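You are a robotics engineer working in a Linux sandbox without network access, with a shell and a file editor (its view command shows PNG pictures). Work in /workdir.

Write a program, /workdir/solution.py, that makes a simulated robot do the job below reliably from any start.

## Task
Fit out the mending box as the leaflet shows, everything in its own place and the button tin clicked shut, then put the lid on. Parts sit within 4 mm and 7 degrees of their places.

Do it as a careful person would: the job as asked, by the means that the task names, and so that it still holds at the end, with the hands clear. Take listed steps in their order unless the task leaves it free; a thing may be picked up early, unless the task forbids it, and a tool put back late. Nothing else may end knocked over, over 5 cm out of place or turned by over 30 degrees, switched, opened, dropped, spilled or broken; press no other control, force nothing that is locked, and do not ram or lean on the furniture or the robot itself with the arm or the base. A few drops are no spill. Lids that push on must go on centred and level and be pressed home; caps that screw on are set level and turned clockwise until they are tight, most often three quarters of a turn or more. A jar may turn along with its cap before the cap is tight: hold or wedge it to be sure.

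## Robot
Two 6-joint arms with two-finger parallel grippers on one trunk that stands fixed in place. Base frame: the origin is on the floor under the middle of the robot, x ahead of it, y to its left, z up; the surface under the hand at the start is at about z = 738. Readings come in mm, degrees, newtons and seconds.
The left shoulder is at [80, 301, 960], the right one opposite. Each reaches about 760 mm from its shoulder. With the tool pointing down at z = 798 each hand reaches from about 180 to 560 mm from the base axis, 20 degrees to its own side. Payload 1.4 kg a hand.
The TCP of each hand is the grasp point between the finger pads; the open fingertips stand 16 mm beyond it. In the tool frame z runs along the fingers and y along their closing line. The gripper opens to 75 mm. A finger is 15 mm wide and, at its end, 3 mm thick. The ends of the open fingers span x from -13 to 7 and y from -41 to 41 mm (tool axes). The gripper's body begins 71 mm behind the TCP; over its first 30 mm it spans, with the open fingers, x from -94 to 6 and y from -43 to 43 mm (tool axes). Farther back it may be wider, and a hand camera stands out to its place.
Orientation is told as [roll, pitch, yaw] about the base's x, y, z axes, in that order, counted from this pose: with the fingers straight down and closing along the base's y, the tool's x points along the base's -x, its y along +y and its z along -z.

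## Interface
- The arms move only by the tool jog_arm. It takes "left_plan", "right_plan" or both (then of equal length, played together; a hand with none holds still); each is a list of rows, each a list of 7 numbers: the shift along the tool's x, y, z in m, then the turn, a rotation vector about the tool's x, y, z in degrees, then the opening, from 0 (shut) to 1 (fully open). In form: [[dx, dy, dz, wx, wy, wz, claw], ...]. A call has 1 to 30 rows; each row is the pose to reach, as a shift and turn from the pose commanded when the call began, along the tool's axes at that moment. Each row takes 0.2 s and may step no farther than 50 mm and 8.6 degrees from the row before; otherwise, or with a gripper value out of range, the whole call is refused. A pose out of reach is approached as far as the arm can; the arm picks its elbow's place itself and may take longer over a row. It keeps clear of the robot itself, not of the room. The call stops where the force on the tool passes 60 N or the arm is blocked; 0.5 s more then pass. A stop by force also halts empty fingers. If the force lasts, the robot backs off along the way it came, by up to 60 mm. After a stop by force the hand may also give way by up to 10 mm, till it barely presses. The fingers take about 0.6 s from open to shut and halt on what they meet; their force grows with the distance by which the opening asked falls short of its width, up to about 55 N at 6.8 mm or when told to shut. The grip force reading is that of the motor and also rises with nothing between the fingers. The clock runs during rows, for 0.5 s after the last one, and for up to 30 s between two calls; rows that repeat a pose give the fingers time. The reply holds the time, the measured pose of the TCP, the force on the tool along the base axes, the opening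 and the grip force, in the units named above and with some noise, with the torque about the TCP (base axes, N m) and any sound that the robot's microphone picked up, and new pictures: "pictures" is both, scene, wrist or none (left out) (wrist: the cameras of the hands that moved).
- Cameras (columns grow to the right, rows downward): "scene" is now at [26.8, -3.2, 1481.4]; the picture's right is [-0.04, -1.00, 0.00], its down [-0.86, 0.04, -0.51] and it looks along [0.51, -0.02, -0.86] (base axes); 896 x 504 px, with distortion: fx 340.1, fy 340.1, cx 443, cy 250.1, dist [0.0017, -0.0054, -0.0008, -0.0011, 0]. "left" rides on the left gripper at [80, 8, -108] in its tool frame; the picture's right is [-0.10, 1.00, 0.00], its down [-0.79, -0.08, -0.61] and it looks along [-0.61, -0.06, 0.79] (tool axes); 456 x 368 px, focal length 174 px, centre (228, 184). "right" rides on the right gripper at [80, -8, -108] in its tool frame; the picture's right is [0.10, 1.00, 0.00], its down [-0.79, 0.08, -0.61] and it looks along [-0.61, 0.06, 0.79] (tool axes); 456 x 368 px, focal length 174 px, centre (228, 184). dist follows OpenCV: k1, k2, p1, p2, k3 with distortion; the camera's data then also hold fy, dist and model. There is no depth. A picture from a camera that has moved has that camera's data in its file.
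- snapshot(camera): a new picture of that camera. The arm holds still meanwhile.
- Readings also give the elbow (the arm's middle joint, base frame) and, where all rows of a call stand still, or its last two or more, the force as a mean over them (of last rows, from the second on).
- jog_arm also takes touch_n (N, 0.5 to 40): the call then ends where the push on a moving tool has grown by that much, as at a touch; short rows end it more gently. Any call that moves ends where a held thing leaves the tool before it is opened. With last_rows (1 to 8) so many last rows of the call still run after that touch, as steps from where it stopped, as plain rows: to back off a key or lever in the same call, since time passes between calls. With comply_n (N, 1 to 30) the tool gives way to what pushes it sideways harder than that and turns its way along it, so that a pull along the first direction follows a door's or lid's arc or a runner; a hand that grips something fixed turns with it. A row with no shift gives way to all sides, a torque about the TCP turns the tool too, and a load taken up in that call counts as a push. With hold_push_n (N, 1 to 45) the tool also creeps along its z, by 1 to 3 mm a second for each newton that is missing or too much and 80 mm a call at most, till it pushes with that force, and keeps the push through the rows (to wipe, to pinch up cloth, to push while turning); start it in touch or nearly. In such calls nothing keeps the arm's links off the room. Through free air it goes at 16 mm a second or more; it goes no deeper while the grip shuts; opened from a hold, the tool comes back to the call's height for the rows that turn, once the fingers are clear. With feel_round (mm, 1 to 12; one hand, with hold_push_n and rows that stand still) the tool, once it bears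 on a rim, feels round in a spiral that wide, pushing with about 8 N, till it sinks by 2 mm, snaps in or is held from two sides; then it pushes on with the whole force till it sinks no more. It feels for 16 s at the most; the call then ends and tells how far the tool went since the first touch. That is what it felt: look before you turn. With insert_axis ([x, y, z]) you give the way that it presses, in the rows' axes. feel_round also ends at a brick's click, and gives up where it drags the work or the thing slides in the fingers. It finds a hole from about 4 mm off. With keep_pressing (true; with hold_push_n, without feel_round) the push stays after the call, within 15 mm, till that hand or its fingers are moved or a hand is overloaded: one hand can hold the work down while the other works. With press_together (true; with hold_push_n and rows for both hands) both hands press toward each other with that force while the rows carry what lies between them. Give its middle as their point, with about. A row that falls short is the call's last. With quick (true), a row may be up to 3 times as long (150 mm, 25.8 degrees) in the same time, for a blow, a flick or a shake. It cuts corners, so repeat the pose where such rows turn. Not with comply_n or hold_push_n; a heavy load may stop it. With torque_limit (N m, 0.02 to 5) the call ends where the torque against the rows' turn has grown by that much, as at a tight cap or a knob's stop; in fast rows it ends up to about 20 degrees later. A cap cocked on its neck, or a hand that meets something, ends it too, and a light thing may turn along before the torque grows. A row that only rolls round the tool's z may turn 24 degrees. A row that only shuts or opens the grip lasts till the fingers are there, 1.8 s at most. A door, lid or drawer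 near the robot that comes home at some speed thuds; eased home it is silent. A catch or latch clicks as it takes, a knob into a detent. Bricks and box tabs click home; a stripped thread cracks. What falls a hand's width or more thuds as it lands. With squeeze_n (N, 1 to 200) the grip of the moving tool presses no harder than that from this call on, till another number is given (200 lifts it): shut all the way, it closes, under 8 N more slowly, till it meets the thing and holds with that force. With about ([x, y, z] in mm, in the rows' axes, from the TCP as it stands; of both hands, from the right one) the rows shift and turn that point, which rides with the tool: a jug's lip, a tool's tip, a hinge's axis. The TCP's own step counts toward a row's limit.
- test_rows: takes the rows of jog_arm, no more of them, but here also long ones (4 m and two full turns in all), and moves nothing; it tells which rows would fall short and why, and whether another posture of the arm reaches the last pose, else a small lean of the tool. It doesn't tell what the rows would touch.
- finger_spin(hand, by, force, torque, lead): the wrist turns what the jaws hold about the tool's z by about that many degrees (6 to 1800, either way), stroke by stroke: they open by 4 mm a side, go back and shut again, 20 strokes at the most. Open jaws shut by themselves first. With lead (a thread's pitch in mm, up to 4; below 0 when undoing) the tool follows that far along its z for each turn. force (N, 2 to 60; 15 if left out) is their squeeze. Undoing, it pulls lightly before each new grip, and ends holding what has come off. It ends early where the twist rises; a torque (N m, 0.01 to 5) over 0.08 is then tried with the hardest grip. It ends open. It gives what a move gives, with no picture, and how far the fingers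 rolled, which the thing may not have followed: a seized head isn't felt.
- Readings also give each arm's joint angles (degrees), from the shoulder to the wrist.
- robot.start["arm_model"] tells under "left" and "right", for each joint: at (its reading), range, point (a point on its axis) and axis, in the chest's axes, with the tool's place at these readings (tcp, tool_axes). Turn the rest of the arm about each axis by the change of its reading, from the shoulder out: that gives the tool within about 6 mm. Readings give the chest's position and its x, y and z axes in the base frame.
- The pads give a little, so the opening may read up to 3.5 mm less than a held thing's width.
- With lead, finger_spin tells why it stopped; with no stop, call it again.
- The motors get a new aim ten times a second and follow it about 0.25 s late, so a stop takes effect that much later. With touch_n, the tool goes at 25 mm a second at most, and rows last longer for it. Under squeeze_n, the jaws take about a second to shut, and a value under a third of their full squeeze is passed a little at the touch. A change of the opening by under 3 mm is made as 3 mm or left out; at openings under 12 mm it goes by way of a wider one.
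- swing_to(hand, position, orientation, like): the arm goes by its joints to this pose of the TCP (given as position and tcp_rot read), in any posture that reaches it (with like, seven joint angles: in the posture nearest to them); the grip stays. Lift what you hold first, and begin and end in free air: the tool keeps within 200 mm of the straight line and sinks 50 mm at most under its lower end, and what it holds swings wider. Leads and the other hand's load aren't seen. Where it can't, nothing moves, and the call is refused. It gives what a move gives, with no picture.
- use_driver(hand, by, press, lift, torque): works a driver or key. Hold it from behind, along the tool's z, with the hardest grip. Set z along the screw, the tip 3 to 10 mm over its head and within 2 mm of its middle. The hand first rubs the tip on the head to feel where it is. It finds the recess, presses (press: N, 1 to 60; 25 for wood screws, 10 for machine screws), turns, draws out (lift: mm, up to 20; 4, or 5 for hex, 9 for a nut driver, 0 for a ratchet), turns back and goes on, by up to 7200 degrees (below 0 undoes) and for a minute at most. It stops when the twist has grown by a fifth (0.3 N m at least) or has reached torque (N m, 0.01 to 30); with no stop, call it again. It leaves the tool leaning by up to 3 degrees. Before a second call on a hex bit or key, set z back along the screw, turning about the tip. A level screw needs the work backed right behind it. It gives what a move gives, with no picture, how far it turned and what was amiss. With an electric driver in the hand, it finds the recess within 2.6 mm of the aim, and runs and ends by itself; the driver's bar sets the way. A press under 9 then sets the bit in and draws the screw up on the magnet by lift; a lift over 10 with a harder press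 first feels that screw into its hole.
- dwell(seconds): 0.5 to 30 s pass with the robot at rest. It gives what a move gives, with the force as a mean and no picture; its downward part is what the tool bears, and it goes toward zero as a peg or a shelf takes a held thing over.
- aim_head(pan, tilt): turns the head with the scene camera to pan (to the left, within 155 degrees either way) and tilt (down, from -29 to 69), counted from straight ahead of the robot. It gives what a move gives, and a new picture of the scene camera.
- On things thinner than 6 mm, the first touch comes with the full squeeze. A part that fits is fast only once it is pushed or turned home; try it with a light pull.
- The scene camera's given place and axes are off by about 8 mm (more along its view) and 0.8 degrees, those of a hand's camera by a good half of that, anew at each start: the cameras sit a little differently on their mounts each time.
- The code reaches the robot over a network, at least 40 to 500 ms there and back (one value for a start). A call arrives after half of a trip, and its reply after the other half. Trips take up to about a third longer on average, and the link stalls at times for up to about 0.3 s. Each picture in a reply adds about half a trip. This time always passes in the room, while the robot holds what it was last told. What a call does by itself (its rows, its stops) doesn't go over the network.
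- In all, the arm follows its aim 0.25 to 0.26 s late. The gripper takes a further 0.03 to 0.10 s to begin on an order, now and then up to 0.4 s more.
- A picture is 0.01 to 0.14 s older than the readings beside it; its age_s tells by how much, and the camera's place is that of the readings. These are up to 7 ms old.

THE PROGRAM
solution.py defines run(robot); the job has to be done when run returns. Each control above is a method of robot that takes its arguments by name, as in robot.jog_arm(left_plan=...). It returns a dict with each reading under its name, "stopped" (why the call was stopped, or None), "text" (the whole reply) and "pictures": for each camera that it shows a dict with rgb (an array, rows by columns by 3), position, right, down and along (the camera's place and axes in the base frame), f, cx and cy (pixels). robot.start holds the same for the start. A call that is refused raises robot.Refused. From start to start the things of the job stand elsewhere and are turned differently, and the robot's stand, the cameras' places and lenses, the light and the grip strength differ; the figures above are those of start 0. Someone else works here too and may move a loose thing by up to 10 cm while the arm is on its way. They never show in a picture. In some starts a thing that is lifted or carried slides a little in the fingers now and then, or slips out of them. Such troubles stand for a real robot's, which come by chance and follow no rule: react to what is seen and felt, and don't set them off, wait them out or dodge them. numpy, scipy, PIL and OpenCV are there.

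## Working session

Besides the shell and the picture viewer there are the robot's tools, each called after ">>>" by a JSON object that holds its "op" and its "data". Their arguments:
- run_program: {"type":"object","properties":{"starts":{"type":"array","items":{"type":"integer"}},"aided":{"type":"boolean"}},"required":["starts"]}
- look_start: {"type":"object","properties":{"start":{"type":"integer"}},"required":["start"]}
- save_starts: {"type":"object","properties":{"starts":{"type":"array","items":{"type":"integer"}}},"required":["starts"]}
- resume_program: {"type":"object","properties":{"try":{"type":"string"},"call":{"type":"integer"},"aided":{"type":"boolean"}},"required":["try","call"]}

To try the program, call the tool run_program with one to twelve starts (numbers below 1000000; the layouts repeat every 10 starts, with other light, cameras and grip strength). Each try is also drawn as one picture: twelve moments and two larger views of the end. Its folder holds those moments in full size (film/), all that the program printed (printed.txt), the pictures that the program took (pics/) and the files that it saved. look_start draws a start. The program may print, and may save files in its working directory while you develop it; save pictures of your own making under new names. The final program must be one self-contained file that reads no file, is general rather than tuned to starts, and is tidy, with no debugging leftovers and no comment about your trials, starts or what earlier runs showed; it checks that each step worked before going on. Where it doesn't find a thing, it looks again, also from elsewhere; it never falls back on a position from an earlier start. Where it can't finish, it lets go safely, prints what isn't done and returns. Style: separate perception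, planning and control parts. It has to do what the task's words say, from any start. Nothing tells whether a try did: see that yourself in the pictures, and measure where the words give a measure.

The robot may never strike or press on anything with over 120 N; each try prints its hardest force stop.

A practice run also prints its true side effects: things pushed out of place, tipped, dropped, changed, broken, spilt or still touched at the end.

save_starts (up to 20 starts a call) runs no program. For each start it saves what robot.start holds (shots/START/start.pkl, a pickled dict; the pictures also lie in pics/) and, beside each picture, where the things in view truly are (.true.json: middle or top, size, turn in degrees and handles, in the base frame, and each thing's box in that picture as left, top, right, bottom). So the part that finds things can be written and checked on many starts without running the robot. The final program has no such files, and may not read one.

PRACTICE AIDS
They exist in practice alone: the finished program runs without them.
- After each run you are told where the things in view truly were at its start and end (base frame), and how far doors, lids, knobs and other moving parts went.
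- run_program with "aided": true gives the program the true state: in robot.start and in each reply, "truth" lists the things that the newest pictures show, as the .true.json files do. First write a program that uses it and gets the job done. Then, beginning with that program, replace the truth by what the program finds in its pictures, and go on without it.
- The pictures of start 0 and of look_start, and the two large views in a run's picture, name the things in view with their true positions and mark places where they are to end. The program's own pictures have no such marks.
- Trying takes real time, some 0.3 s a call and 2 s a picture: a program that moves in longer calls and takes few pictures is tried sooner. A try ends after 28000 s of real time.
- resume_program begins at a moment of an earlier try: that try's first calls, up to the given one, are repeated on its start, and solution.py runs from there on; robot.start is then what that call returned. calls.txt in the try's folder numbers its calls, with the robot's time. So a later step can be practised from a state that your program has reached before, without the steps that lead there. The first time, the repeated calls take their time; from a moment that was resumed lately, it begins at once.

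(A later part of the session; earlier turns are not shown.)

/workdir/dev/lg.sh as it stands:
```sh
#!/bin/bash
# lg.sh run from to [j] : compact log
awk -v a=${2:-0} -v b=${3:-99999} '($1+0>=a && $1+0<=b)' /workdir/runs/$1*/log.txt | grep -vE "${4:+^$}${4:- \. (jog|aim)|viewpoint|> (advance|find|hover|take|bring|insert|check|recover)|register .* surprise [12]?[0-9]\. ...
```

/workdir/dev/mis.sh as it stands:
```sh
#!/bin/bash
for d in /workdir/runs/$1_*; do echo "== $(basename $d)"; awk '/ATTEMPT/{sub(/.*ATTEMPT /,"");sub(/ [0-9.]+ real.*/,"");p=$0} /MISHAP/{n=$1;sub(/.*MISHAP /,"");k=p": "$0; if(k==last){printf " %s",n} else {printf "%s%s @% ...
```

```bash
cd /workdir && cat src/d_calibration.py && grep -n "def clearance" -A14 src/a_geometry.py && cat dev/ed.py && cat dev/wrap.py | head -150
```

```text
def tool_read(reply, side):
    T = pose(reply[side + "_position"])
    T[:3, :3] = Rotation.from_euler("xyz", reply[side + "_tcp_rot"], degrees=True).as_matrix() * [-1, 1, -1]
    return T


class Calibration:
    """A Kalman filter for the errors of arms and cameras, with the box as its measuring mark."""

    ARM_SPREADS = {
        "base": (2.5, 2.5, 3.0, 0.3, 0.3, 0.01),
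        "joints": (0.6, 0.4, 0.4, 2.2, 1.8, 2.2),
        "sag": (0.3, 0.15, 0.08),
        "play": (0.08, 0.05, 0.04, 0.06, 0.04, 0.08),
        "tool": (0.8, 0.5, 1.3, 0.3, 0.3, 0.3),
    }
    USUAL_SAG = np.array([0.4, 0.1, 0.22])
    LAG = np.array([0.10, 0.06, 0.02, 0.03, 0.03, 0.05])
    TRUE_POSTURE = np.array([0.0, 35.0, 70.0, 75.0, 0.0, 0.0])

    def __init__(self, start):
        spreads = {"box": (200, 200, 15, 30), "scale": (0.05,), "scene": (5, 5, 9, 0.6, 0.6, 0.6)}
        spreads.update({(side, key): spread for side in SIDES for key, spread in self.ARM_SPREADS.items()})
        ends = np.cumsum([len(spread) for spread in spreads.values()])
        self.slots = {key: np.arange(end - len(spreads[key]), end) for key, end in zip(spreads, ends)}
        self.state, self.covariance = np.zeros(ends[-1]), np.diag(np.concatenate(list(spreads.values())) ** 2)
        self.state[self.slots["scale"]] = 1.0
        self.joints = {side: joints_for(side, tool_read(start, side)) for side in SIDES}
        self.sense, self.stray = {side: np.zeros(6) for side in SIDES}, {}
        self.mounts = {side: inverse(tool_read(start, side)) @ View(start["pictures"][side]).told for side in SIDES}

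    def __getitem__(self, key):
        return self.state[self.slots[key]]

    @property
    def box_pose(self):
        return pose(self["box"][:3], UP * self["box"][3])

    @property
    def scale(self):
        return self["scale"][0]

    def joint_errors(self, side, joints):
        """By how much the joints truly stand beyond their readings."""
        levers = np.subtract(*(np.sin(np.radians(np.cumsum(q[1:4]))) for q in (joints, self.TRUE_POSTURE)))
        loads = np.cumsum((levers * [0.55, 0.35, 0.1])[::-1])[::-1] / [1.0, 0.45, 0.1]
        sag = np.r_[0, (self.USUAL_SAG + self[side, "sag"]) * loads, 0, 0]
        return self[side, "joints"] + self[side, "play"] + sag - self.LAG * self.sense[side]

    def base_error(self, side):
        """The arm's misplacement as a whole; straight ahead the joints' errors hardly shift the TCP."""
        read, true = (joint_frames(side, self.TRUE_POSTURE + error)[-1][:3, 3] for error in (0, self[side, "joints"]))
        return moved(np.eye(4), self[side, "base"][:3] + read - true, self[side, "base"][3:], read)

    def stretch(self, side, joints=None):
        """How nearly straight an arm is, from 0 to 1; the more it is, the farther it strays from its reading."""
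        return np.interp((self.joints[side] if joints is None else joints)[2], (23, 48), (1, 0))

    def true_tool(self, side, read):
        joints = joints_for(side, read)
        bent = joint_frames(side, joints + self.joint_errors(side, joints))[-1] @ inverse(joint_frames(side, joints)[-1])
        stray = self.stray.get(side, 0 * UP) * self.stretch(side, joints)
        return moved(self.base_error(side) @ bent @ read @ pose(*self[side, "tool"].reshape(2, 3)), stray)

    def reading_for(self, side, tool):
        """The reading at which the tool truly has this pose."""
        read = tool
        for _ in range(4):
            read = moved(read, *difference(tool, self.true_tool(side, read)).reshape(2, 3))
        return read

    def room(self, side, tools):
        """How far tool poses lie within the arm's range: in degrees of a joint, or in mm of its stretch or from itself."""
        tools = inverse(self.base_error(side)) @ tools
        from_itself = camera_room(side, tools) - 6
        tools[..., :3, 3] -= self.stray.get(side, 0)
        joints = joints_for(side, tools) - self[side, "joints"]
        rooms = np.minimum(joints - JOINT_LIMITS[0], JOINT_LIMITS[1] - joints)
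        rooms[..., 2] = np.minimum(rooms[..., 2], 515.6 - 516.2 * np.cos(np.radians(joints[..., 2] - 13.8) / 2))
        return np.minimum(rooms.min(-1), from_itself)

    def camera_pose(self, view):
        if view.camera == "scene":
            return view.told @ pose(*self["scene"].reshape(2, 3))
        return self.true_tool(view.camera, tool_read(view.reply, view.camera)) @ self.mounts[view.camera]

    def travelled(self, side, read):
        """Follows the arm: each joint lags against its last turn, and its other play is forgotten as it turns."""
        turns = joints_for(side, read) - self.joints[side]
        self.joints[side] = self.joints[side] + turns
        self.sense[side] = np.clip(self.sense[side] + turns / 0.12, -1, 1)
        slots = self.slots[side, "play"]
        kept = np.exp(-np.abs(turns).max() / 25) * (0.8 + 0.2 * np.exp(-np.abs(turns) / 0.3))
        self.state[slots] *= kept
        self.covariance[slots] *= kept[:, None]
        self.covariance[:, slots] *= kept
        self.covariance[slots, slots] += (1 - kept ** 2) * np.square(self.ARM_SPREADS["play"])

    def hand_is_off(self, side, shift):
        """Takes in that the hand of a stretched arm stands off by a shift from where it was thought to be."""
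        self.stray[side] = self.stray.get(side, 0) + shift / max(self.stretch(side), 0.6)

    def arm_may_be_off(self, side):
        slots = self.slots[side, "play"]
        self.covariance[slots, slots] += 8 * np.square(self.ARM_SPREADS["play"])

    def box_may_have_moved(self, distance):
        slots = self.slots["box"]
        self.covariance[slots, slots] += np.square([distance, distance, 0, distance / 2.5])

    def fix_frame(self):
        """From now on the box's present pose and size count as true, so that things found stay where they are."""
        slots = np.r_[self.slots["box"], self.slots["scale"]]
        tied = self.covariance[slots]
        self.covariance = self.covariance - tied.T @ np.linalg.solve(tied[:, slots] * (1 + 1e-6), tied)

    def mount_camera(self, side, views):
        """Finds how a camera sits on its hand from the open fingers, which stay sharp in the mean of its views."""
        view, given = copy.copy(views[0]), self.mounts[side]
        view.rgb = np.mean([v.rgb for v in views], 0)
        sight = view, Body("fingers", finger_solids(FULL_OPENING), np.eye(4)), [Body("palm", palm_solids(FULL_OPENING), np.eye(4))]

        def arrange(x):
            view.T = moved(given, x[:3] * 3, x[3:] * 0.3)

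        search(arrange, grid(*[(3, 0.33)] * 3, *[(0, 1)] * 3), sight)
        given = view.T
        fit(arrange, 6, lambda: [sight], (6, 4, 2))
        self.mounts[side] = view.T

    def learn(self, view, box, noise, limit=np.inf):
        """Takes in a view that was fitted to the box, unless it is more surprising than the limit.

        noise is the covariance of the camera's fitted pose. Returns the surprise, which is about 6 as a rule.
        """
        seen = inverse(box.T) @ view.T

        def misfit(state):
            self.state = state
            scaled = seen.copy()
            scaled[:3, 3] *= self.scale / box.scale
            return difference(self.box_pose @ scaled, self.camera_pose(view))

        before = state = self.state.copy()
        for _ in range(2):
            base = misfit(state)
            J = np.array([misfit(state + 1e-4 * e) - base for e in np.eye(len(state))]).T / 1e-4
            news = J @ (state - before) - base
            weight = np.linalg.inv(J @ self.covariance @ J.T + noise)
            gain = self.covariance @ J.T @ weight
            state = before + gain @ news
        self.state, surprise = before, news @ weight @ news
        if surprise < limit:
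            self.state, self.covariance = state, self.covariance - gain @ J @ self.covariance
            self.covariance = (self.covariance + self.covariance.T) / 2
        return surprise
336:def clearance(points, bodies, limit):
337-    """Distance from each of an array of points to the nearest of the bodies, or the limit if that is less."""
338-    flat = np.asfortranarray(points.reshape(-1, 3))
339-    low, high, nearest = flat.min(0) - limit, flat.max(0) + limit, np.full(len(flat), float(limit))
340-    for body in bodies:
341-        if length(np.clip(body.centre, low, high) - body.centre) < body.reach * body.scale:
342-            nearest = np.minimum(nearest, body.distance(flat, limit))
343-    return nearest.reshape(points.shape[:-1])
def sub(p,*pairs):
    p='/workdir/src/'+p if '/' not in p else p
    s=open(p).read()
    for a,b in zip(pairs[::2],pairs[1::2]):
        assert s.count(a)==1,(p,a,s.count(a));s=s.replace(a,b)
    open(p,'w').write(s)
def cut(p,a,b,new):
    "replace from a up to (not incl.) b"
    p='/workdir/src/'+p if '/' not in p else p
    s=open(p).read();assert s.count(a)==1,(a,s.count(a));i=s.index(a);j=s.index(b,i+1) if b else len(s)
    open(p,'w').write(s[:i]+new+s[j:])


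# ---------------- DEV WRAPPER ----------------
import os,sys,time,pickle,traceback,io
np.set_printoptions(suppress=True,linewidth=220,precision=1)
cv2.setNumThreads(1)
_G=globals()
class _P(pickle.Pickler):
    def persistent_id(s,o):
        if isinstance(o,type) and _G.get(o.__name__) is o and o.__module__==Body.__module__: return o.__name__
        if o is PLATFORM: return 'PLATFORM'
class _U(pickle.Unpickler):
    def persistent_load(s,n): return _G[n]
class D: bad=0;n=0;log=None;depth=0;truth={};job=None;t0=time.time();pics=True;rt=0;fresh={}
def LOG(*a): print(f'{D.n:4d} {D.rt:5.0f}s '+' '*D.depth,*a,file=D.log,flush=True)
def _tn(n): return {'box lid':'mending box lid','box':'mending box'}.get(n,n.replace(' reel',' thread reel').rstrip(' 12'))
def _st(p):
    if p is None or p.T is None: return 'None'
    L=D.truth.get(_tn(p.name),[]);s=f'{p.centre.round(1)} tilt {angle_between(p.T[:3,2],UP):.0f} cert {p.certainty:.2f}'
    if L: s+=f" terr {min((p.centre-t['centre'] for t in L),key=length).round(1)}"+('' if D.fresh[_tn(p.name)]==D.n else '(old)')
    return s
def _pack(o):
    o=dict(o);o['pictures']={c:{**p,'rgb':cv2.imencode('.png',np.asarray(p['rgb']),[cv2.IMWRITE_PNG_COMPRESSION,1])[1]} for c,p in (o.get('pictures') or {}).items()};return o
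def _unpack(o):
    o=dict(o);o['pictures']={c:{**p,'rgb':cv2.imdecode(p['rgb'],1)} for c,p in o['pictures'].items()};return o
def _seen(name,kw,o):
    D.n+=1;D.rt=o['t'];T={}
    for t in o.get('truth') or []: T.setdefault(t['name'],[]).append(t);D.fresh[t['name']]=D.n
    D.truth.update(T)
    sides=[c for c in SIDES if c+'_plan' in kw];c=sides[-1] if sides else 'left'
    extra=[l for l in o['text'].split('\n') if not l.startswith(('t:','left_','right_','chest','head','left joints allow','right joints allow','pictures','truth')) and 'pics/' not in l]
    LOG('.',name[:3],''.join(x[0] for x in sides),len(kw.get(c+'_plan',[])),{k:(np.round(v,2).tolist() if isinstance(v,list) else v) for k,v in kw.items() if '_plan' not in k} or '',o[c+'_position'],'F',o[c+'_contact_force'],'w',o[c+'_grip_width'],' | '.join(extra).replace('the force on the tool changed by as much as was asked; the commanded pose now lies on the row\'s line, as far along as the tool got','touch')[:400])
class Rec:
    def __init__(s,r): s.r,s.start,s.Refused,s.f=r,r.start,r.Refused,open('rec.pkl','wb');pickle.dump((D.n,'start',{},_pack(r.start)),s.f)
    def __getattr__(s,name):
        def call(**kw):
            if os.path.exists('/workdir/STOP') or time.time()-D.t0>MAXT: raise KeyboardInterrupt
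            o=getattr(s.r,name)(**kw);_seen(name,kw,o);pickle.dump((D.n,name,kw,_pack(o)),s.f);s.f.flush();return o
        return call
def _ov(tag,body,views,world):
    if not D.pics or body is None or body.T is None or not views: return
    ims=[]
    for v in views[-3:]:
        c=v.project(body.centre).clip(0,v.size);r=float(np.clip(1.5*body.reach*v.f/length(body.centre-v.eye),30,190));s=150/r
        M=np.array([[s,0,150-c[0]*s],[0,s,150-c[1]*s]]);im=cv2.warpAffine(np.clip(v.rgb*1.15,0,255).astype(np.uint8),M,(300,300),flags=cv2.INTER_CUBIC)
        w=body.outward(body.edges(v.eye)[0]);w=w[v.sees(w,[body]+world.fixed()+world.known(body)+v.hands,.3)]
        for p in v.project(w): cv2.circle(im,tuple(np.int32((M@[*p,1])*16).tolist()),10,(0,255,255),-1,cv2.LINE_AA,4)
        ims.append(im)
    im=np.hstack(ims)[...,::-1].copy();cv2.putText(im,f'{D.n} {tag} {body.name}',(3,14),0,.5,(0,255,255),1)
    os.makedirs('ov',exist_ok=True);cv2.imwrite(f"ov/{D.n:04d}_{tag}_{body.name.replace(' ','_')}.jpg",im)
def _hook(cls,name,after=None,before=None):
    f=getattr(cls,name)
    def g(s,*a,**k):
        if before: before(s,*a,**k)
        t=time.process_time();D.depth+=1
        try: r=f(s,*a,**k)
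        except Exception as e:
            if not hasattr(e,'told'):
                e.told=1;LOG('MISHAP',name,e);D.bad+=1
                if not isinstance(e,Mishap): traceback.print_exc(file=D.log)
            raise
        finally: D.depth-=1
        m=after and after(s,r,*a,**k)
        if m: LOG(name,m,f'[{time.process_time()-t:.1f}s]')
        return r
    setattr(cls,name,g)
def _tl(T): return 'None' if T is None else f'{T[:3,3].round()} tilt {angle_between(T[:3,2],-UP):.0f}'
def _ck(s,part):
    r=s.arms.robot;s.arms.robot=None
    if D.pics:
        with open(f'ck{D.n}.pkl','wb') as f: _P(f).dump((D.n,s,D.truth,D.fresh))
    s.arms.robot=r;LOG('ATTEMPT',part.name,part.failures,f'real {time.time()-D.t0:.0f} cpu {time.process_time():.0f}')
    if os.path.exists('/workdir/STOP') or os.path.exists('STOP') or (STOP_AT or '#') in part.name or D.bad>=MAXBAD: raise KeyboardInterrupt
exec(open('/workdir/dev/hooks.py').read())
_run=run
def _load(path,robot):
    D.n,job,D.truth,D.fresh=_U(open(path,'rb')).load();job.arms.robot=robot;return job
def run(robot):
    D.log=open('log.txt','w');init=Job.__init__
    def keep(s,r):
        if RESUME: s.__dict__.update(_load(RESUME,r).__dict__);s.arms.reply=r.start;Job.get_bearings=lambda s:None;refresh(s)
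        else: init(s,r)
        D.job=s
    Job.__init__=keep
    Job.finish=(lambda f:lambda s:(f(s) if sum(not p.seated for p in s.world.parts)<8 else None))(Job.finish)
    try: _run(Rec(robot))
    except KeyboardInterrupt: print('stopped')
    except Exception: traceback.print_exc(file=D.log);print(traceback.format_exc()[-500:])
    LOG('END',[p.name for p in D.job.world.parts if not p.seated],f'real {time.time()-D.t0:.0f} cpu {time.process_time():.0f}')
def refresh(job):
    "take new models into a checkpoint"
    for p,q in zip(job.world.parts,sum(leaflet_steps(job.world.box.scale),[])):
        p.__dict__.update({k:v for k,v in q.__dict__.items() if k not in('T','certainty','seated','failures','last_seen','letdowns','origins','parked','misgrips','patience') or not hasattr(p,k)})
    job.planner.grips={}
    c=job.world.calibration
    c.stray=getattr(c,'stray',{})
```

```bash
cd /workdir && dev/mis.sh 047 | cut -c1-170 | grep -A12 start49 | head -30; grep -n "ATTEMPT box lid" runs/047_start49/log.txt; cat dev/jt.py; cat dev/tr.py
```

```text
== 047_start49
box lid: insert it does not go into its holder @979
box lid: check the box was not where it had been @1003
long divider: take the fingers did not close on it as they should @1029 1053 1103
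long divider: take the fingers did not get round it @1152 1208
[long divider, box lid] real 3629 cpu 429
1555: 831  1602s  ATTEMPT box lid 0 real 2271 cpu 287
1891: 987  1854s  ATTEMPT box lid 1.0 real 3063 cpu 313
"jt.py run side from to : joint readings against commands"
exec(open('/workdir/dev/rp.py').read())
run,side=sys.argv[1:3]
R=records(run)
cmd=None
for n in range(int(sys.argv[3]),int(sys.argv[4])+1):
    name,kw,o=R[n]
    T=tool_read(o,side)
    if side+'_plan' in kw:
        r=np.array(kw[side+'_plan'][-1]); 
        cmd=T if cmd is None else cmd@pose(r[:3]*1000,r[3:6])
        print(n,len(kw[side+'_plan']),np.delete(np.round(o[side+'_joint angles'],1),2)-[0,0,0,0,90,0],'ik',joints_for(side,T),'d',difference(T,cmd),'F',o[side+'_contact_force'],o['stopped'] or '')
"tr.py run name from to : changes of truth"
exec(open('/workdir/dev/rp.py').read())
run,name=sys.argv[1:3];last=None
for n in sorted(records(run)):
    if not int(sys.argv[3])<=n<=int(sys.argv[4]): continue
    ts=[(*map(int,t['centre']),int(t['yaw']),t['tilt']) for t in records(run)[n][2].get('truth') or [] if t['name']==name]
    if ts and ts!=last: print(n,*ts,end='; ');last=ts
print()
```

```bash
cd /workdir && X="path|register|search_for|viewpoint" W=170 dev/lg.sh 047_start49 845 885 j | head -70; python dev/tr.py 047_start49 "mending box" 830 1003
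```

```text
845  jog r 1 [591.2, -251.1, 835.5] F [-1.5, 0.3, 1.3] w 34.0 
846  jog r 1 [590.8, -250.4, 829.8] F [-1.5, -0.1, 0.2] w 34.0 
847  jog r 1 [591.5, -250.7, 826.4] F [-0.2, 0.3, 0.0] w 34.0 
848  jog r 1 [591.5, -250.0, 820.0] F [-1.7, -0.8, 0.6] w 34.0 
849  jog r 1 [591.4, -249.8, 815.5] F [-1.5, 1.2, 0.8] w 34.0 
850  jog r 1 [591.5, -249.5, 812.4] F [0.3, -0.3, 0.1] w 34.0 
850 lower 0.4
851  jog r 1 {'pictures': 'wrist'} [591.5, -249.5, 812.5] F [1.0, -0.7, 0.2] w 34.0 
851 review box lid True [591.8 -253.9 778.4] tilt 0 cert 0.20 terr [0.8 -1.9 -1.6]
852  jog r 1 [589.7, -249.7, 811.1] F [1.7, -0.2, -0.5] w 34.0 
852 lower -1.0
853  jog r 1 {'squeeze_n': 55} [590.0, -250.6, 810.6] F [0.1, 0.7, -0.2] w 14.6 
854  jog r 4 [577.5, -253.0, 820.5] F [-0.5, -1.2, -6.0] w 14.6 
854 strain 10.2 z 820.5 grip [-2.1 -0 65.5] [([576.0, -255.0, 787.0], [745.0, 829.0])]
855  jog r 7 [561.8, -254.0, 860.7] F [-0.2, 0.5, -8.3] w 14.6 
855 strain 8.9 z 860.8 grip [-2.1 -0 65.5] [([557.0, -256.0, 827.0], [775.0, 879.0])]
856  jog r 3 [561.5, -254.0, 885.4] F [1.0, 0.2, -8.4] w 14.6 
856 > bring
856 put cost 1.6 [538 122 851] tilt 53 onward 0.0 tilt 0
857  jog l 24 [340.5, 140.6, 956.3] F [1.3, -0.5, -0.8] w 75.0 
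858  jog l 3 [313.4, 154.3, 979.1] F [-0.4, -0.2, 0.0] w 75.0 
859  jog l 9 [335.0, 277.8, 977.6] F [1.7, 0.0, 1.0] w 75.0 
860  jog r 22 [545.2, 77.0, 893.7] F [-2.8, -13.0, 1.4] w 14.6 
861  jog l 20 [453.3, 289.5, 982.4] F [-0.1, -0.4, 1.1] w 75.0 
862  jog lr 1 {'pictures': 'wrist'} [536.5, 97.3, 889.0] F [-0.1, -6.7, -2.5] w 14.6 
862 in_hand box lid agr 0.67 moved(tool) [-3.6 -0.8 4.5 0.6 -2.7 0.2] off seat [4.2 -33.5 33.8 -6.2 -2.4 -3.1]  [0.7 4.7 -4.2]
862 put cost 1.5 [535 122 851] tilt 50 onward 0.0 tilt 0
863  jog l 9 [341.4, 364.8, 977.7] F [1.6, 1.0, 0.7] w 75.0 
864  jog l 7 [332.6, 349.6, 976.8] F [1.3, 0.9, 0.0] w 75.0 
865  jog r 3 [534.8, 99.0, 888.3] F [0.9, -9.1, 0.3] w 14.6 
866  jog l 17 [503.5, 282.2, 891.5] F [0.7, 0.8, -0.6] w 75.0 
867  jog lr 1 {'pictures': 'wrist'} [534.6, 99.3, 887.9] F [0.1, -8.1, -2.9] w 14.6 
867 in_hand box lid agr 0.70 moved(tool) [0.6 0.1 -0.8 -0.1 -0.1 -0.1] off seat [-1.7 -31.3 33.5 -6.2 0.2 -1.9]  [0.5 5.9 -2.5]
867 > insert
868  jog r 22 [535.2, 100.3, 885.2] F [0.2, -8.5, -3.4] w 14.6 
868 droop [0.5 -13.3 -7.7 -3.3 0.5 -1.2]
869  jog r 3 [542.5, 105.8, 880.4] F [-0.9, -15.2, 7.3] w 14.6 
870  jog lr 1 {'pictures': 'wrist'} [542.7, 105.8, 880.5] F [-0.1, -15.7, 7.2] w 14.6 
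870 in_hand box lid agr 0.69 moved(tool) [-0 -0.1 0.1 -0.2 0 0] off seat [8.9 -23.2 24.5 -4.2 -2 -1.7]  [-2.3 7.8 -5.4]
871  jog r 2 [543.0, 119.2, 876.7] F [-1.4, -17.6, 6.5] w 14.8 
872  jog r 1 [542.5, 129.0, 873.4] F [2.2, -12.3, 3.3] w 14.8 
873  jog r 1 [542.5, 129.7, 873.5] F [-0.5, -14.4, 3.7] w 14.6 
873 lower 21.6
874  jog r 22 [543.2, 129.3, 873.4] F [2.2, -10.8, 0.6] w 14.6 
875  jog r 1 [542.8, 130.4, 872.3] F [1.9, -11.7, 4.6] w 14.6 
876  jog r 1 [542.6, 130.8, 872.8] F [2.7, -10.9, 3.5] w 14.6 
876 lower 20.3
876 sink False [8.9 6.3 16.9]
877  jog r 5 [532.5, 132.9, 891.5] F [2.5, -2.9, -4.6] w 14.6 
877 strain 7.6 z 886.7 grip [-3.7 0.7 65.7] [([535.0, 128.0, 854.0], [814.0, 895.0])]
878  jog lr 1 {'pictures': 'wrist'} [525.7, 148.1, 893.3] F [-0.5, -0.4, -6.9] w 14.6 
878 in_hand box lid agr 0.68 moved(tool) [1.2 -0.1 -1.5 -0.1 0.1 -0.1] off seat [-13.1 28.5 37.2 5.3 2.7 2.6]  [3.5 -0.1 0.3]
879  jog r 3 [526.1, 154.6, 870.8] F [1.9, 2.5, -6.5] w 14.6 
880  jog lr 1 {'pictures': 'wrist'} [526.1, 154.5, 870.4] F [0.3, 1.6, -6.4] w 14.6 
880 in_hand box lid agr 0.58 moved(tool) [0.4 -0 -0.5 -0.2 -0 -0.2] off seat [-12.7 35.5 14.1 6.4 2.1 3.5]  [2.5 -0.7 -0.9]
881  jog r 1 [531.7, 150.9, 866.6] F [0.1, -0.4, -4.8] w 14.6 
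882  jog r 1 [531.8, 152.6, 864.8] F [-2.5, -4.2, -4.0] w 14.6 
883  jog r 1 [533.8, 154.8, 864.2] F [-0.8, -2.5, -0.5] w 14.6 
884  jog r 1 [536.6, 157.3, 863.3] F [0.8, -1.0, 1.0] w 14.6 
885  jog r 2 [535.6, 157.1, 867.7] F [3.2, 2.4, -5.5] w 14.6 
885 lower 10.6
830 (539, 122, 770, 11, 0); 860 (536, 160, 770, 10, 0); 861 (522, 187, 770, -1, 0); 869 (522, 188, 770, -1, 0); 871 (521, 204, 770, 0, 0); 872 (520, 216, 770, 0, 0); 873 (520, 218, 770, -1, 0); 
```

```bash
cd /workdir && for r in runs/047_start*; do echo "== $r"; awk '/ATTEMPT box lid/{f=1} f&&/> bring/{g=1} g&&/register/{print $1,$4,$5,$6,$7,$8,$9,$10} g&&/sink True/{exit}' $r/log.txt | head -8 | tr '\n' ';' | cut -c1-400; echo; done; grep -n "register" dev/hooks.py
```

```text
== runs/047_start34

== runs/047_start37

== runs/047_start39
970 left agr 0.60 surprise 28.8 box [543.8;970 right agr 0.45 surprise 107.7 box [543.8;973 left agr 0.56 surprise 12.2 box [543.9;973 right agr 0.32 surprise inf box [543.9;

== runs/047_start40
927 left agr 0.52 surprise 19.2 box [513.4;927 right agr 0.52 surprise 17.1 box [513.4;930 left agr 0.45 surprise 9.4 box [513.3;930 right agr 0.39 surprise 16.3 box [513.3;

== runs/047_start41
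795 left agr 0.44 surprise 9.8 box [534.4;795 right agr 0.53 surprise 32.2 box [534.2;798 left agr 0.37 surprise 11.8 box [534.1;798 right agr 0.16 surprise inf box [534.1;

== runs/047_start42
905 left agr 0.59 surprise 4.1 box [532.8;905 right agr 0.54 surprise 23.5 box [533.;908 left agr 0.50 surprise 2.4 box [533.;908 right agr 0.43 surprise 51.2 box [533.;

== runs/047_start43
807 left agr 0.55 surprise 7.8 box [;812 right agr 0.54 surprise 3.1 box [;814 right agr 0.64 surprise 17.2 box [;832 left agr 0.54 surprise 33.5 box [;832 right agr 0.45 surprise 19.2 box [;835 left agr 0.61 surprise 13.8 box [;835 right agr 0.29 surprise inf box [;

== runs/047_start44

== runs/047_start46
838 left agr 0.50 surprise 10.0 box [453.6;838 right agr 0.61 surprise 9.7 box [453.5;841 left agr 0.52 surprise 22.3 box [453.4;841 right agr 0.37 surprise 6.6 box [453.3;

== runs/047_start47
929 left agr 0.52 surprise 15.0 box [;929 right agr 0.51 surprise 17.2 box [;934 left agr 0.43 surprise 15.6 box [;934 right agr 0.54 surprise 20.0 box [;937 left agr 0.50 surprise 3.9 box [;937 right agr 0.29 surprise inf box [;

== runs/047_start48
901 left agr 0.66 surprise 9.8 box [425.6;901 right agr 0.49 surprise 16.4 box [425.5;904 left agr 0.63 surprise 21.1 box [425.5;904 right agr 0.29 surprise inf box [425.5;

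== runs/047_start49
862 left agr 0.24 surprise inf box [539.9;862 right agr 0.07 surprise inf box [539.9;867 left agr 0.18 surprise inf box [539.9;867 right agr 0.07 surprise inf box [539.9;870 left agr 0.17 surprise inf box [539.9;870 right agr 0.12 surprise inf box [539.9;878 left agr 0.10 surprise inf box [539.9;878 right agr 0.16 surprise inf box [539.9;

4:_hook(World,'register',lambda s,r,v,*a,**k:f'{v.camera} agr {v.agreement:.2f} surprise {v.surprise:.1f} box {s.calibration["box"]} scale {s.box.scale:.3f}')
```

```bash
cd /workdir && for r in runs/04[2-7]_start*; do echo -n "$r: "; awk '/ATTEMPT box lid/{f=1} f&&/ F \[/{match($0,/F \[[^]]*\]/);F=substr($0,RSTART,RLENGTH)} f&&/ strain /{n++; if(n<5) printf "%s strain %s %s; ",$1,$4,F}' $r/log.txt; echo; done; awk '/ATTEMPT box lid/{f=1} f&&/ F \[/{match($0,/F \[[^]]*\]/);F=substr($0,RSTART,RLENGTH)} f&&/ strain /{split(F,a,", ");printf "%s %s %s; ",$1,$4,a[3]}' runs/046_start*/log.txt
```

```text
runs/042_start25: 
runs/043_start25: 
runs/044_start25: 
runs/045_start25: 
runs/046_start25: 
runs/047_start34: 
runs/047_start37: 
runs/047_start39: 961 strain 3.6 F [0.2, -0.2, -3.3]; 962 strain 4.7 F [0.1, 0.1, -4.0]; 
runs/047_start40: 
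runs/047_start41: 789 strain 7.4 F [0.1, -0.1, -6.6]; 790 strain 6.9 F [-0.9, -0.4, -6.2]; 
runs/047_start42: 899 strain 4.2 F [0.0, -1.0, -3.0]; 
runs/047_start43: 789 strain 29.0 F [-3.0, -0.9, -12.1]; 789 strain 29.0 F [-3.0, -0.9, -12.1]; 791 strain 13.8 F [0.4, -0.8, -0.1]; 794 strain 8.3 F [0.7, -0.2, 0.0]; 
runs/047_start44: 
runs/047_start46: 833 strain 4.6 F [0.4, 0.3, -3.6]; 
runs/047_start47: 923 strain 4.8 F [0.8, -0.6, -4.0]; 924 strain 4.9 F [0.3, -0.4, -4.0]; 
runs/047_start48: 894 strain 4.4 F [-1.1, -0.4, -4.0]; 895 strain 4.2 F [0.8, -0.5, -4.0]; 
runs/047_start49: 854 strain 10.2 F [-0.5, -1.2, -6.0]; 855 strain 8.9 F [-0.2, 0.5, -8.3]; 877 strain 7.6 F [2.5, -2.9, -4.6]; 891 strain 8.8 F [-1.3, -1.1, -7.6]; 
```

```bash
cd /workdir && awk '/ F \[/{match($0,/F \[[^]]*\]/);F=substr($0,RSTART,RLENGTH)} / strain /{split(F,a,", ");printf "%s %s %s; ",$1,$4,a[3]}' runs/046_start*/log.txt; echo; X="path|register|search_for|viewpoint" W=150 dev/lg.sh 047_start43 787 826 j | head -70
```

```text
90 19.2 -12.6]; 90 19.2 -12.6]; 92 15.0 -0.5]; 95 13.3 0.6]; 98 10.5 0.2]; 111 14.1 0.2]; 114 13.3 0.6]; 117 13.2 -1.7]; 120 12.1 -0.6]; 123 13.5 0.3]; 136 18.7 -1.0]; 139 12.1 0.0]; 142 19.3 -0.4]; 145 15.7 0.2]; 148 21.4 -0.1]; 151 15.9 0.5]; 164 14.3 -0.5]; 167 18.3 -0.7]; 170 17.5 0.7]; 173 6.7 -0.9]; 176 6.1 -0.5]; 178 7.2 -6.9]; 
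787  jog r 1 [315.5, -350.0, 811.0] F [0.1, 0.4, 0.3] w 33.5 
787 lower -0.6
788  jog r 1 {'squeeze_n': 55} [315.5, -350.7, 810.6] F [0.4, 2.9, -0.7] w 13.9 
789  jog r 4 [317.4, -351.4, 831.6] F [-3.0, -0.9, -12.1] w 14.1 
789 strain 29.0 z 833.8 grip [0.6 0 64] [([319.0, -348.0, 801.0], [754.0, 848.0])]
789 snagged SNAGGED
789 strain 29.0 z 833.8 grip [0.6 0 64] [([319.0, -348.0, 801.0], [754.0, 848.0])]
790  jog r 1 [317.8, -351.2, 831.6] F [-2.0, -0.5, -9.3] w 13.9 
791  dwe 0 {'seconds': 25} [427.2, -3.0, 871.5] F [0.4, -0.8, -0.1] w 74.5 
791 strain 13.8 z 833.8 grip [0.6 0 64] [([320.0, -348.0, 801.0], [754.0, 848.0])]
792  jog r 1 {'pictures': 'wrist'} [317.7, -351.2, 831.6] F [-0.4, 0.7, -7.9] w 13.9 
792 in_hand box lid agr 0.66 moved(tool) [-4.1 0.2 0.8 -0.1 -4.7 -0.1] off seat [-84.4 -364.2 -19.9 3.2 -4.7 -86.5] own-only 0 [0.9 -0.1 0.9]
793  jog r 2 [322.9, -353.0, 841.8] F [0.3, 1.1, -6.4] w 13.9 
794  dwe 0 {'seconds': 25} [427.1, -3.0, 871.4] F [0.7, -0.2, 0.0] w 74.5 
794 strain 8.3 z 845.2 grip [-0.5 0.1 64.5] [([327.0, -350.0, 812.0], [758.0, 866.0])]
795  jog r 1 {'pictures': 'wrist'} [323.1, -352.8, 842.5] F [0.4, 0.4, -5.4] w 13.9 
795 in_hand box lid agr 0.72 moved(tool) [-6.2 -0.2 0.8 0.4 -6.1 0.1] off seat [-77 -367.8 -9.2 3.6 -7.9 -86.7] own-only 0 [-0 -0.7 0.4]
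796  jog r 7 [335.2, -354.1, 900.1] F [1.8, 0.3, -5.7] w 13.9 
796 strain 6.2 z 902.7 grip [-1.1 0.2 65.3] [([338.0, -351.0, 869.0], [819.0, 920.0])]
797  jog r 2 [335.5, -353.7, 916.0] F [-0.1, 0.5, -6.6] w 13.9 
797 > bring
797 put cost inf None
797 put cost 5.8 [318 -349 814] tilt 3 onward 5.6 tilt 1
798  jog r 5 [325.4, -355.7, 893.9] F [4.8, 0.4, -3.5] w 13.9 
799  jog r 1 {'pictures': 'wrist'} [325.3, -355.8, 894.0] F [1.9, 0.2, -5.3] w 13.9 
799 in_hand box lid agr 0.73 moved(tool) [0.1 -0 -0 0.1 0 -0] off seat [-81.3 -368.5 42.6 0.1 -2.4 -86.4] own-only 0 [-1.1 -0.1 0.5]
799 > set_down
800  jog r 7 [323.0, -354.7, 821.5] F [2.2, 0.1, -4.5] w 13.9 
801  jog r 1 [322.9, -354.7, 818.0] F [7.3, 0.8, 1.5] w 13.9 
802  jog r 1 [322.6, -354.8, 816.3] F [8.0, 1.5, 13.4] w 13.9 
803  jog r 1 [322.8, -354.8, 816.9] F [7.6, 1.1, 5.4] w 13.9 
803 lower 20.4
804  jog r 1 {'squeeze_n': 200} [310.9, -352.1, 818.0] F [1.2, -0.4, 0.0] w 21.9 
805  jog r 8 [304.8, -351.2, 874.2] F [0.1, -0.5, -1.3] w 21.9 
805 > advance
805 > inspect
806  jog l 4 [404.5, 14.5, 859.5] F [2.0, -0.5, 0.4] w 74.5 
807  jog l 1 {'pictures': 'wrist'} [404.5, 14.5, 859.1] F [0.8, -0.6, -0.1] w 74.5 
808  jog l 12 [364.6, 176.3, 979.7] F [0.5, -0.1, 0.2] w 74.5 
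809  jog l 14 [349.3, 332.4, 975.4] F [-0.9, -0.5, -0.7] w 74.5 
810  jog r 24 [448.4, 18.9, 860.8] F [-0.9, -0.7, 0.6] w 75.0 
811  jog r 1 [444.8, 38.7, 860.5] F [1.5, 1.4, 0.5] w 75.0 
812  jog r 1 {'pictures': 'wrist'} [444.6, 38.6, 860.0] F [0.2, 0.0, 0.2] w 75.0 
812 > check
812 seen_through 0.06 agr 0.92
812 check_seat long divider True off [-0.7 1.3 0.9 1.1 1.4 0.2] [426.9 9.7 775.5] tilt 2 cert 0.37 terr [-0.1 2.7 1.5]
812 > check
812 seen_through 0.13 agr 0.92
812 check_seat short divider 1 True off [0.3 1.2 -0.7 1.5 -0.3 -0.2] [423.3 59.2 773.9] tilt 1 cert 0.29 terr [0.3 2.2 -0.1]
812 > check
812 seen_through 0.05 agr 0.93
812 check_seat short divider 2 True off [-1 -0 -0.7 -0.2 0.2 0] [392 -27.4 773.9] tilt 0 cert 0.42 terr [-1 1.6 -0.1]
812 > check
812 seen_through 0.17 agr 0.88
812 check_seat white reel True off [-0.8 0.5 -0.3 0.9 0.2 -0] [495.3 103.8 779.4] tilt 1 cert 0.49 terr [0.3 0.8 0.4]
812 > check
812 seen_through 0.00 agr 0.71
812 check_seat yellow reel True off [0.3 0 -0 0.9 -1.1 0] [481.7 63.3 779.7] tilt 1 cert 0.36 terr [0.7 1.3 0.7]
812 > check
812 seen_through 0.07 agr 0.54
812 check_seat red reel True off [0.1 -0.7 -0.9 -0.6 0.6 -0] [466.1 17.4 778.8] tilt 1 cert 0.53 terr [0.1 1.4 -0.2]
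812 > check
812 seen_through 0.10 agr 0.60
812 check_seat green reel True off [0.4 -0.6 -0.5 0.2 -0.1 -0] [451.9 -23.1 779.2] tilt 0 cert 0.30 terr [0.9 0.9 0.2]
812 > check
812 seen_through 0.00 agr 0.78
812 check_seat blue reel True off [0.5 -0.6 -0 -1.2 -0 0] [435.9 -68.2 779.6] tilt 1 cert 0.54 terr [0.9 1.8 0.6]
812 > check
812 seen_through 0.08 agr 0.85
812 check_seat black reel True off [-0.5 -0.6 -0.2 -1.4 0.7 0] [421.1 -108.3 779.5] tilt 2 cert 0.53 terr [0.1 1.7 0.5]
```

```bash
cd /workdir && X="path|register|search_for|viewpoint" W=175 dev/lg.sh 047_start37 855 960 | head -90
```

```text
860 scrutinise silver thimble [354.4 38.2 751.2] tilt 94 cert 0.59 terr [0.4 0.2 -1.8]
860 pick silver thimble cost 7.0 left [348 32 761] tilt 34 width 17 stations 1
863 review silver thimble True [355.2 39.1 750.6] tilt 94 cert 0.50 terr [1.2 1.1 -2.4]
871 lower 0.4
872 review silver thimble True [354.9 39.9 750.4] tilt 94 cert 0.61 terr [0.9 1.9 -2.6]
873 lower -0.0
876 put cost 3.7 [524 131 796] tilt 59 onward 0.0 tilt 0
880 in_hand silver thimble agr 0.49 moved(tool) [1.2 -0.9 -0.2 -0 -0 0] off seat [-0.8 1.8 50.6 0.2 -0.2 0.1]  [0.4 -1 -0.6]
882 in_hand silver thimble agr 0.55 moved(tool) [1.3 -0.1 -1.9 -0 -0 0] off seat [-0.9 2.2 25.5 0.1 -0.2 0.1]  [-1.7 -0.6 0.4]
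884 in_hand silver thimble agr 0.65 moved(tool) [0.2 0.5 -0.4 -0 -0 0] off seat [1 0.9 24.7 0.1 -0.3 0]  [-1.9 1 -0.5]
889 lower 13.6
892 lower 11.7
895 lower 10.4
902 lower 2.1
902 sink False [6 -3.2 1.9]
904 in_hand NONE
906 in_hand NONE
910 lower 17.9
913 lower 16.9
913 sink False [4.5 -2.9 14.3]
915 in_hand NONE
917 in_hand NONE
922 lower 16.4
925 lower 16.0
925 sink False [4.7 -2.3 12.9]
927 in_hand silver thimble agr 0.36 moved(tool) [0.1 0.1 -0.1 0 0 -0] off seat [6.4 -2.5 28.1 -0.6 -1.5 -0]  [7.4 -2.6 -8]
931 in_hand NONE
937 lower 0.4
937 sink True [-2 1.7 -3.7]
940 seen_through 0.52 agr 0.30
940 check_seat silver thimble False off [-2.9 2.9 -3.7 0.1 0.7 0.1] [528.3 130 786.1] tilt 1 cert 0.61 terr [-3.7 -19 24.1]
944 seen_through 0.61 agr 0.32
944 check_seat silver thimble False off [-3.1 3.1 -3.7 0.1 0.7 0.2] [528.3 130 786.1] tilt 1 cert 0.61 terr [-3.7 -19 24.1]
946 seen_through 0.67 agr 0.31
946 check_seat silver thimble False off [-2.9 3.2 -3.7 0.1 0.7 0.2] [528.3 130 786.1] tilt 1 cert 0.61 terr [-3.7 -19 24.1]
951 seen_through 0.68 agr 0.19
951 check_seat silver thimble False off [-3 3.2 -3.7 0.1 0.7 0.2] [528.3 130 786.1] tilt 1 cert 0.61 terr [-3.7 -19 24.1]
951 MISHAP advance it does not sit in its place
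951 ATTEMPT silver thimble 5.5 real 2874 cpu 364
951 END ['silver thimble', 'button tin', 'pin cushion', 'tin lid', 'darning mushroom', 'tape measure', 'box lid'] real 2874 cpu 364
```

```bash
cd /workdir && for r in runs/047_start*; do echo -n "$r: "; grep "in_hand" $r/log.txt | grep -c NONE; grep "in_hand" $r/log.txt | grep NONE | awk '{printf "%s %s %s; ",$1,$4,$5}'; echo; done; grep -h "in_hand .* thimble" runs/047_start*/log.txt | awk '{print $4,$7}' | sort | awk '{a[$1]=a[$1]" "$2} END{for(k in a) print k,a[k]}'
```

```text
runs/047_start34: 0

runs/047_start37: 5
904 NONE [0.7s]; 906 NONE [0.7s]; 915 NONE [0.7s]; 917 NONE [0.7s]; 931 NONE [0.7s]; 
runs/047_start39: 1
775 NONE [0.2s]; 
runs/047_start40: 2
747 NONE [0.9s]; 782 NONE [0.8s]; 
runs/047_start41: 2
531 NONE [0.7s]; 642 NONE [0.8s]; 
runs/047_start42: 2
635 NONE [0.3s]; 713 NONE [0.5s]; 
runs/047_start43: 2
239 NONE [1.1s]; 613 NONE [0.8s]; 
runs/047_start44: 1
407 NONE [0.8s]; 
runs/047_start46: 1
548 NONE [0.7s]; 
runs/047_start47: 2
678 NONE [0.3s]; 781 NONE [1.0s]; 
runs/047_start48: 0

runs/047_start49: 3
623 NONE [0.8s]; 625 NONE [0.8s]; 696 NONE [0.8s]; 
gold  0.36 0.39 0.39 0.44 0.45 0.45 0.47 0.48 0.58 0.60 0.60 0.60 0.63 0.64 0.65 0.65 0.66 0.68 0.72 0.73 0.73 0.74 0.76 0.79 0.86
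silver  0.36 0.40 0.40 0.40 0.42 0.42 0.44 0.47 0.48 0.48 0.48 0.48 0.49 0.49 0.51 0.53 0.54 0.55 0.55 0.55 0.56 0.56 0.58 0.60 0.60 0.61 0.62 0.65 0.65 0.67 0.68
```

```bash
cd /workdir && cat > /tmp/th.py <<'E'
import glob,re,sys
name=sys.argv[1]
for f in sorted(glob.glob('/workdir/runs/0[3-9]*/log.txt')):
    cur=None;out=[]
    for l in open(f):
        t=l.split()
        if len(t)<3: continue
        if t[2]=='pick': cur=name in l
        if not cur: continue
        if t[2]=='put' and len(t)>9: tilt=t[9]
        if l.rstrip().endswith('> insert'): out.append(f'\n  {t[0]} t{tilt}:');ins=True
        elif out and ins:
            if t[2]=='lower': out.append(t[3])
            elif t[2]=='in_hand': out.append('N' if 'NONE' in l else 'h')
            elif t[2]=='sink': out.append(t[3])
            elif t[2]=='check_seat': out.append('SEAT' if 'True' in l else 'no'); ins='True' not in l
            elif t[2] in('MISHAP','ATTEMPT'): ins=False
    if out: print(f.split('/')[3],' '.join(out).replace('\n',' |'))
E
python /tmp/th.py thimble | cut -c1-330
```

```text
030_start10  |  518 t60: h 3.9 True SEAT  |  620 t59: h 22.4 3.4 True SEAT
030_start12  |  513 t60: N 3.9 True SEAT  |  592 t60: h 4.9 True SEAT
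030_start14  |  517 t8: h 0.9 True SEAT
030_start15  |  774 t60: h 4.1 True SEAT  |  854 t22: N 1.8 True SEAT
030_start16  |  462 t30: N 0.9 True SEAT
030_start18  |  493 t15: h h 0.8 True SEAT  |  592 t67: h 4.7 True SEAT
030_start19  |  454 t7: N 3.2 True SEAT  |  589 t59: h 3.2 True SEAT
030_start21  |  550 t60: N 2.9 True SEAT  |  750 t30: h 3.4 True SEAT
030_start23  |  453 t15: h 3.4 True SEAT  |  552 t60: h 4.0 True SEAT
031_start14  |  532 t60: N 4.6 True no SEAT  |  567 t0: h 4.9 True SEAT
031_start17  |  689 t60: h 3.2 True SEAT  |  761 t60: h 1.2 True SEAT
031_start20  |  491 t60: h 6.9 4.6 True SEAT  |  636 t60: h 2.4 True SEAT
031_start25  |  498 t45: h 13.8 14.0 13.8 12.2 False h h 13.8 14.1 12.7 11.3 False h h 12.1 12.7 12.2 11.3 False h h 13.0 13.4 13.1 11.3 False h h 13.5 13.2 12.8 11.6 False h h 13.1 13.5 12.4 11.1 False h h 13.4 13.3 12.9 11.8 False h h 14.2 14.8 14.1 12.5 False h  |  750 t15: N 21.7 20.7 False N N 21.0 21.0 False N N 21.6 20.6 
031_start28  |  520 t15: N 3.4 True SEAT
031_start29  |  475 t8: N 2.9 True SEAT  |  611 t60: h 4.2 True SEAT
031_start32  |  606 t45: h 5.0 True SEAT  |  754 t59: h 5.7 True SEAT
031_start33  |  578 t60: h 4.3 True SEAT
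032_start26  |  434 t30: h 2.9 True SEAT  |  521 t23: h 2.7 True SEAT
032_start28  |  537 t22: h 2.9 True SEAT  |  574 t8: N 2.6 True SEAT
032_start30  |  513 t45: h 8.5 9.0 True SEAT  |  618 t60: h 3.9 True SEAT
032_start31  |  671 t15: h h 0.8 True SEAT  |  753 t60: h 3.4 True SEAT
032_start33  |  572 t8: N 3.1 True SEAT  |  648 t59: h 3.1 True SEAT
032_start35  |  519 t59: h 4.1 True SEAT  |  593 t15: N 2.3 True SEAT
032_start37  |  479 t60: h 4.7 True SEAT
032_start38  |  542 t15: h 3.3 True SEAT  |  720 t60: h 5.0 True SEAT
047_start37  |  651 t59: h 4.2 True SEAT  |  880 t59: h h 13.6 11.7 10.4 2.1 False N N 17.9 16.9 False N N 16.4 16.0 False h N 0.4 True no no no no
047_start39  |  472 t7: h 3.0 True SEAT  |  613 t60: h 4.7 True SEAT
047_start40  |  629 t60: h 4.2 True SEAT  |  668 t60: h 4.4 True SEAT
047_start41  |  492 t59: h 3.8 True SEAT  |  569 t30: h 3.6 True SEAT
047_start42  |  597 t60: h 5.1 True SEAT  |  667 t60: h 21.7 21.3 False h h 4.3 True SEAT
047_start43  |  464 t7: h 4.9 True SEAT  |  574 t60: h 3.5 True SEAT
047_start44  |  588 t0: h 4.5 True SEAT
047_start46  |  505 t23: h 1.3 True SEAT  |  546 t30: N 3.0 True SEAT
047_start47  |  641 t59: h 4.9 True SEAT  |  712 t59: h 3.6 True SEAT
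047_start48  |  586 t15: h 4.8 True SEAT  |  628 t45: h 5.7 True SEAT
047_start49  |  483 t8: h 3.2 True SEAT  |  623 t60: N 2.4 True SEAT
```

```bash
cd /workdir && for n in reel "needle case" "button tin" cushion "tin lid" mushroom tape divider "box lid"; do echo "== $n"; python /tmp/th.py "$n" | grep -E "^0(32|4)" | tr '|' '\n' | awk '/^0/{r=$1;next} {n++} /False/{print r,$0} END{print n}' | cut -c1-200; done
```

```text
== reel
032_start28   275 t45: h 34.8 33.1 False h h 3.8 True SEAT  
032_start31   369 t69: h 36.3 36.1 False h h h 36.4 22.8 21.9 20.7 False h h 25.5 23.9 24.2 22.7 False h h 24.9 23.9 23.5 22.3 False h h h 22.9 23.0 23.4 22.0 False h h h 24.0 23.4 23.6 22.3 False h h
118
== needle case
38
== button tin
16
== cushion
16
== tin lid
16
== mushroom
032_start33   794 t23: h h 22.1 21.2 False h h 3.0 True SEAT
032_start38   861 t15: h h h 23.9 21.8 False h h h 6.1 4.0 True SEAT
047_start48   776 t15: h h h 22.6 21.0 False h h h 3.5 True SEAT
16
== tape
047_start49   809 t45: h 13.8 14.4 False h h 1.8 True SEAT
16
== divider
032_start39   305 t62: h h h h 27.5 26.5 26.2 26.2 False h h  
047_start42   109 t37: h h 39.8 38.8 False h h h 1.1 True SEAT  
047_start49   151 t30: h h 46.8 45.1 False h h h 3.1 True SEAT  
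68
== box lid
032_start35   854 ttilt: h h N 21.9 20.7 False h N 21.5 20.4 False h N 17.7 17.0 False h N 17.3 16.3 False h N 20.9 19.6 False h N 18.2 18.1 False h N 18.0 17.8 False h N 19.8 19.8 False h
047_start49   867 t50: h 21.6 20.3 False h h 10.6 9.5 False h h 12.9 10.2 False h h 16.8 14.3 False h h 16.2 17.0 False h h 15.6 15.4 False h h 18.8 15.6 False h h 16.2 16.0 False h
16
```

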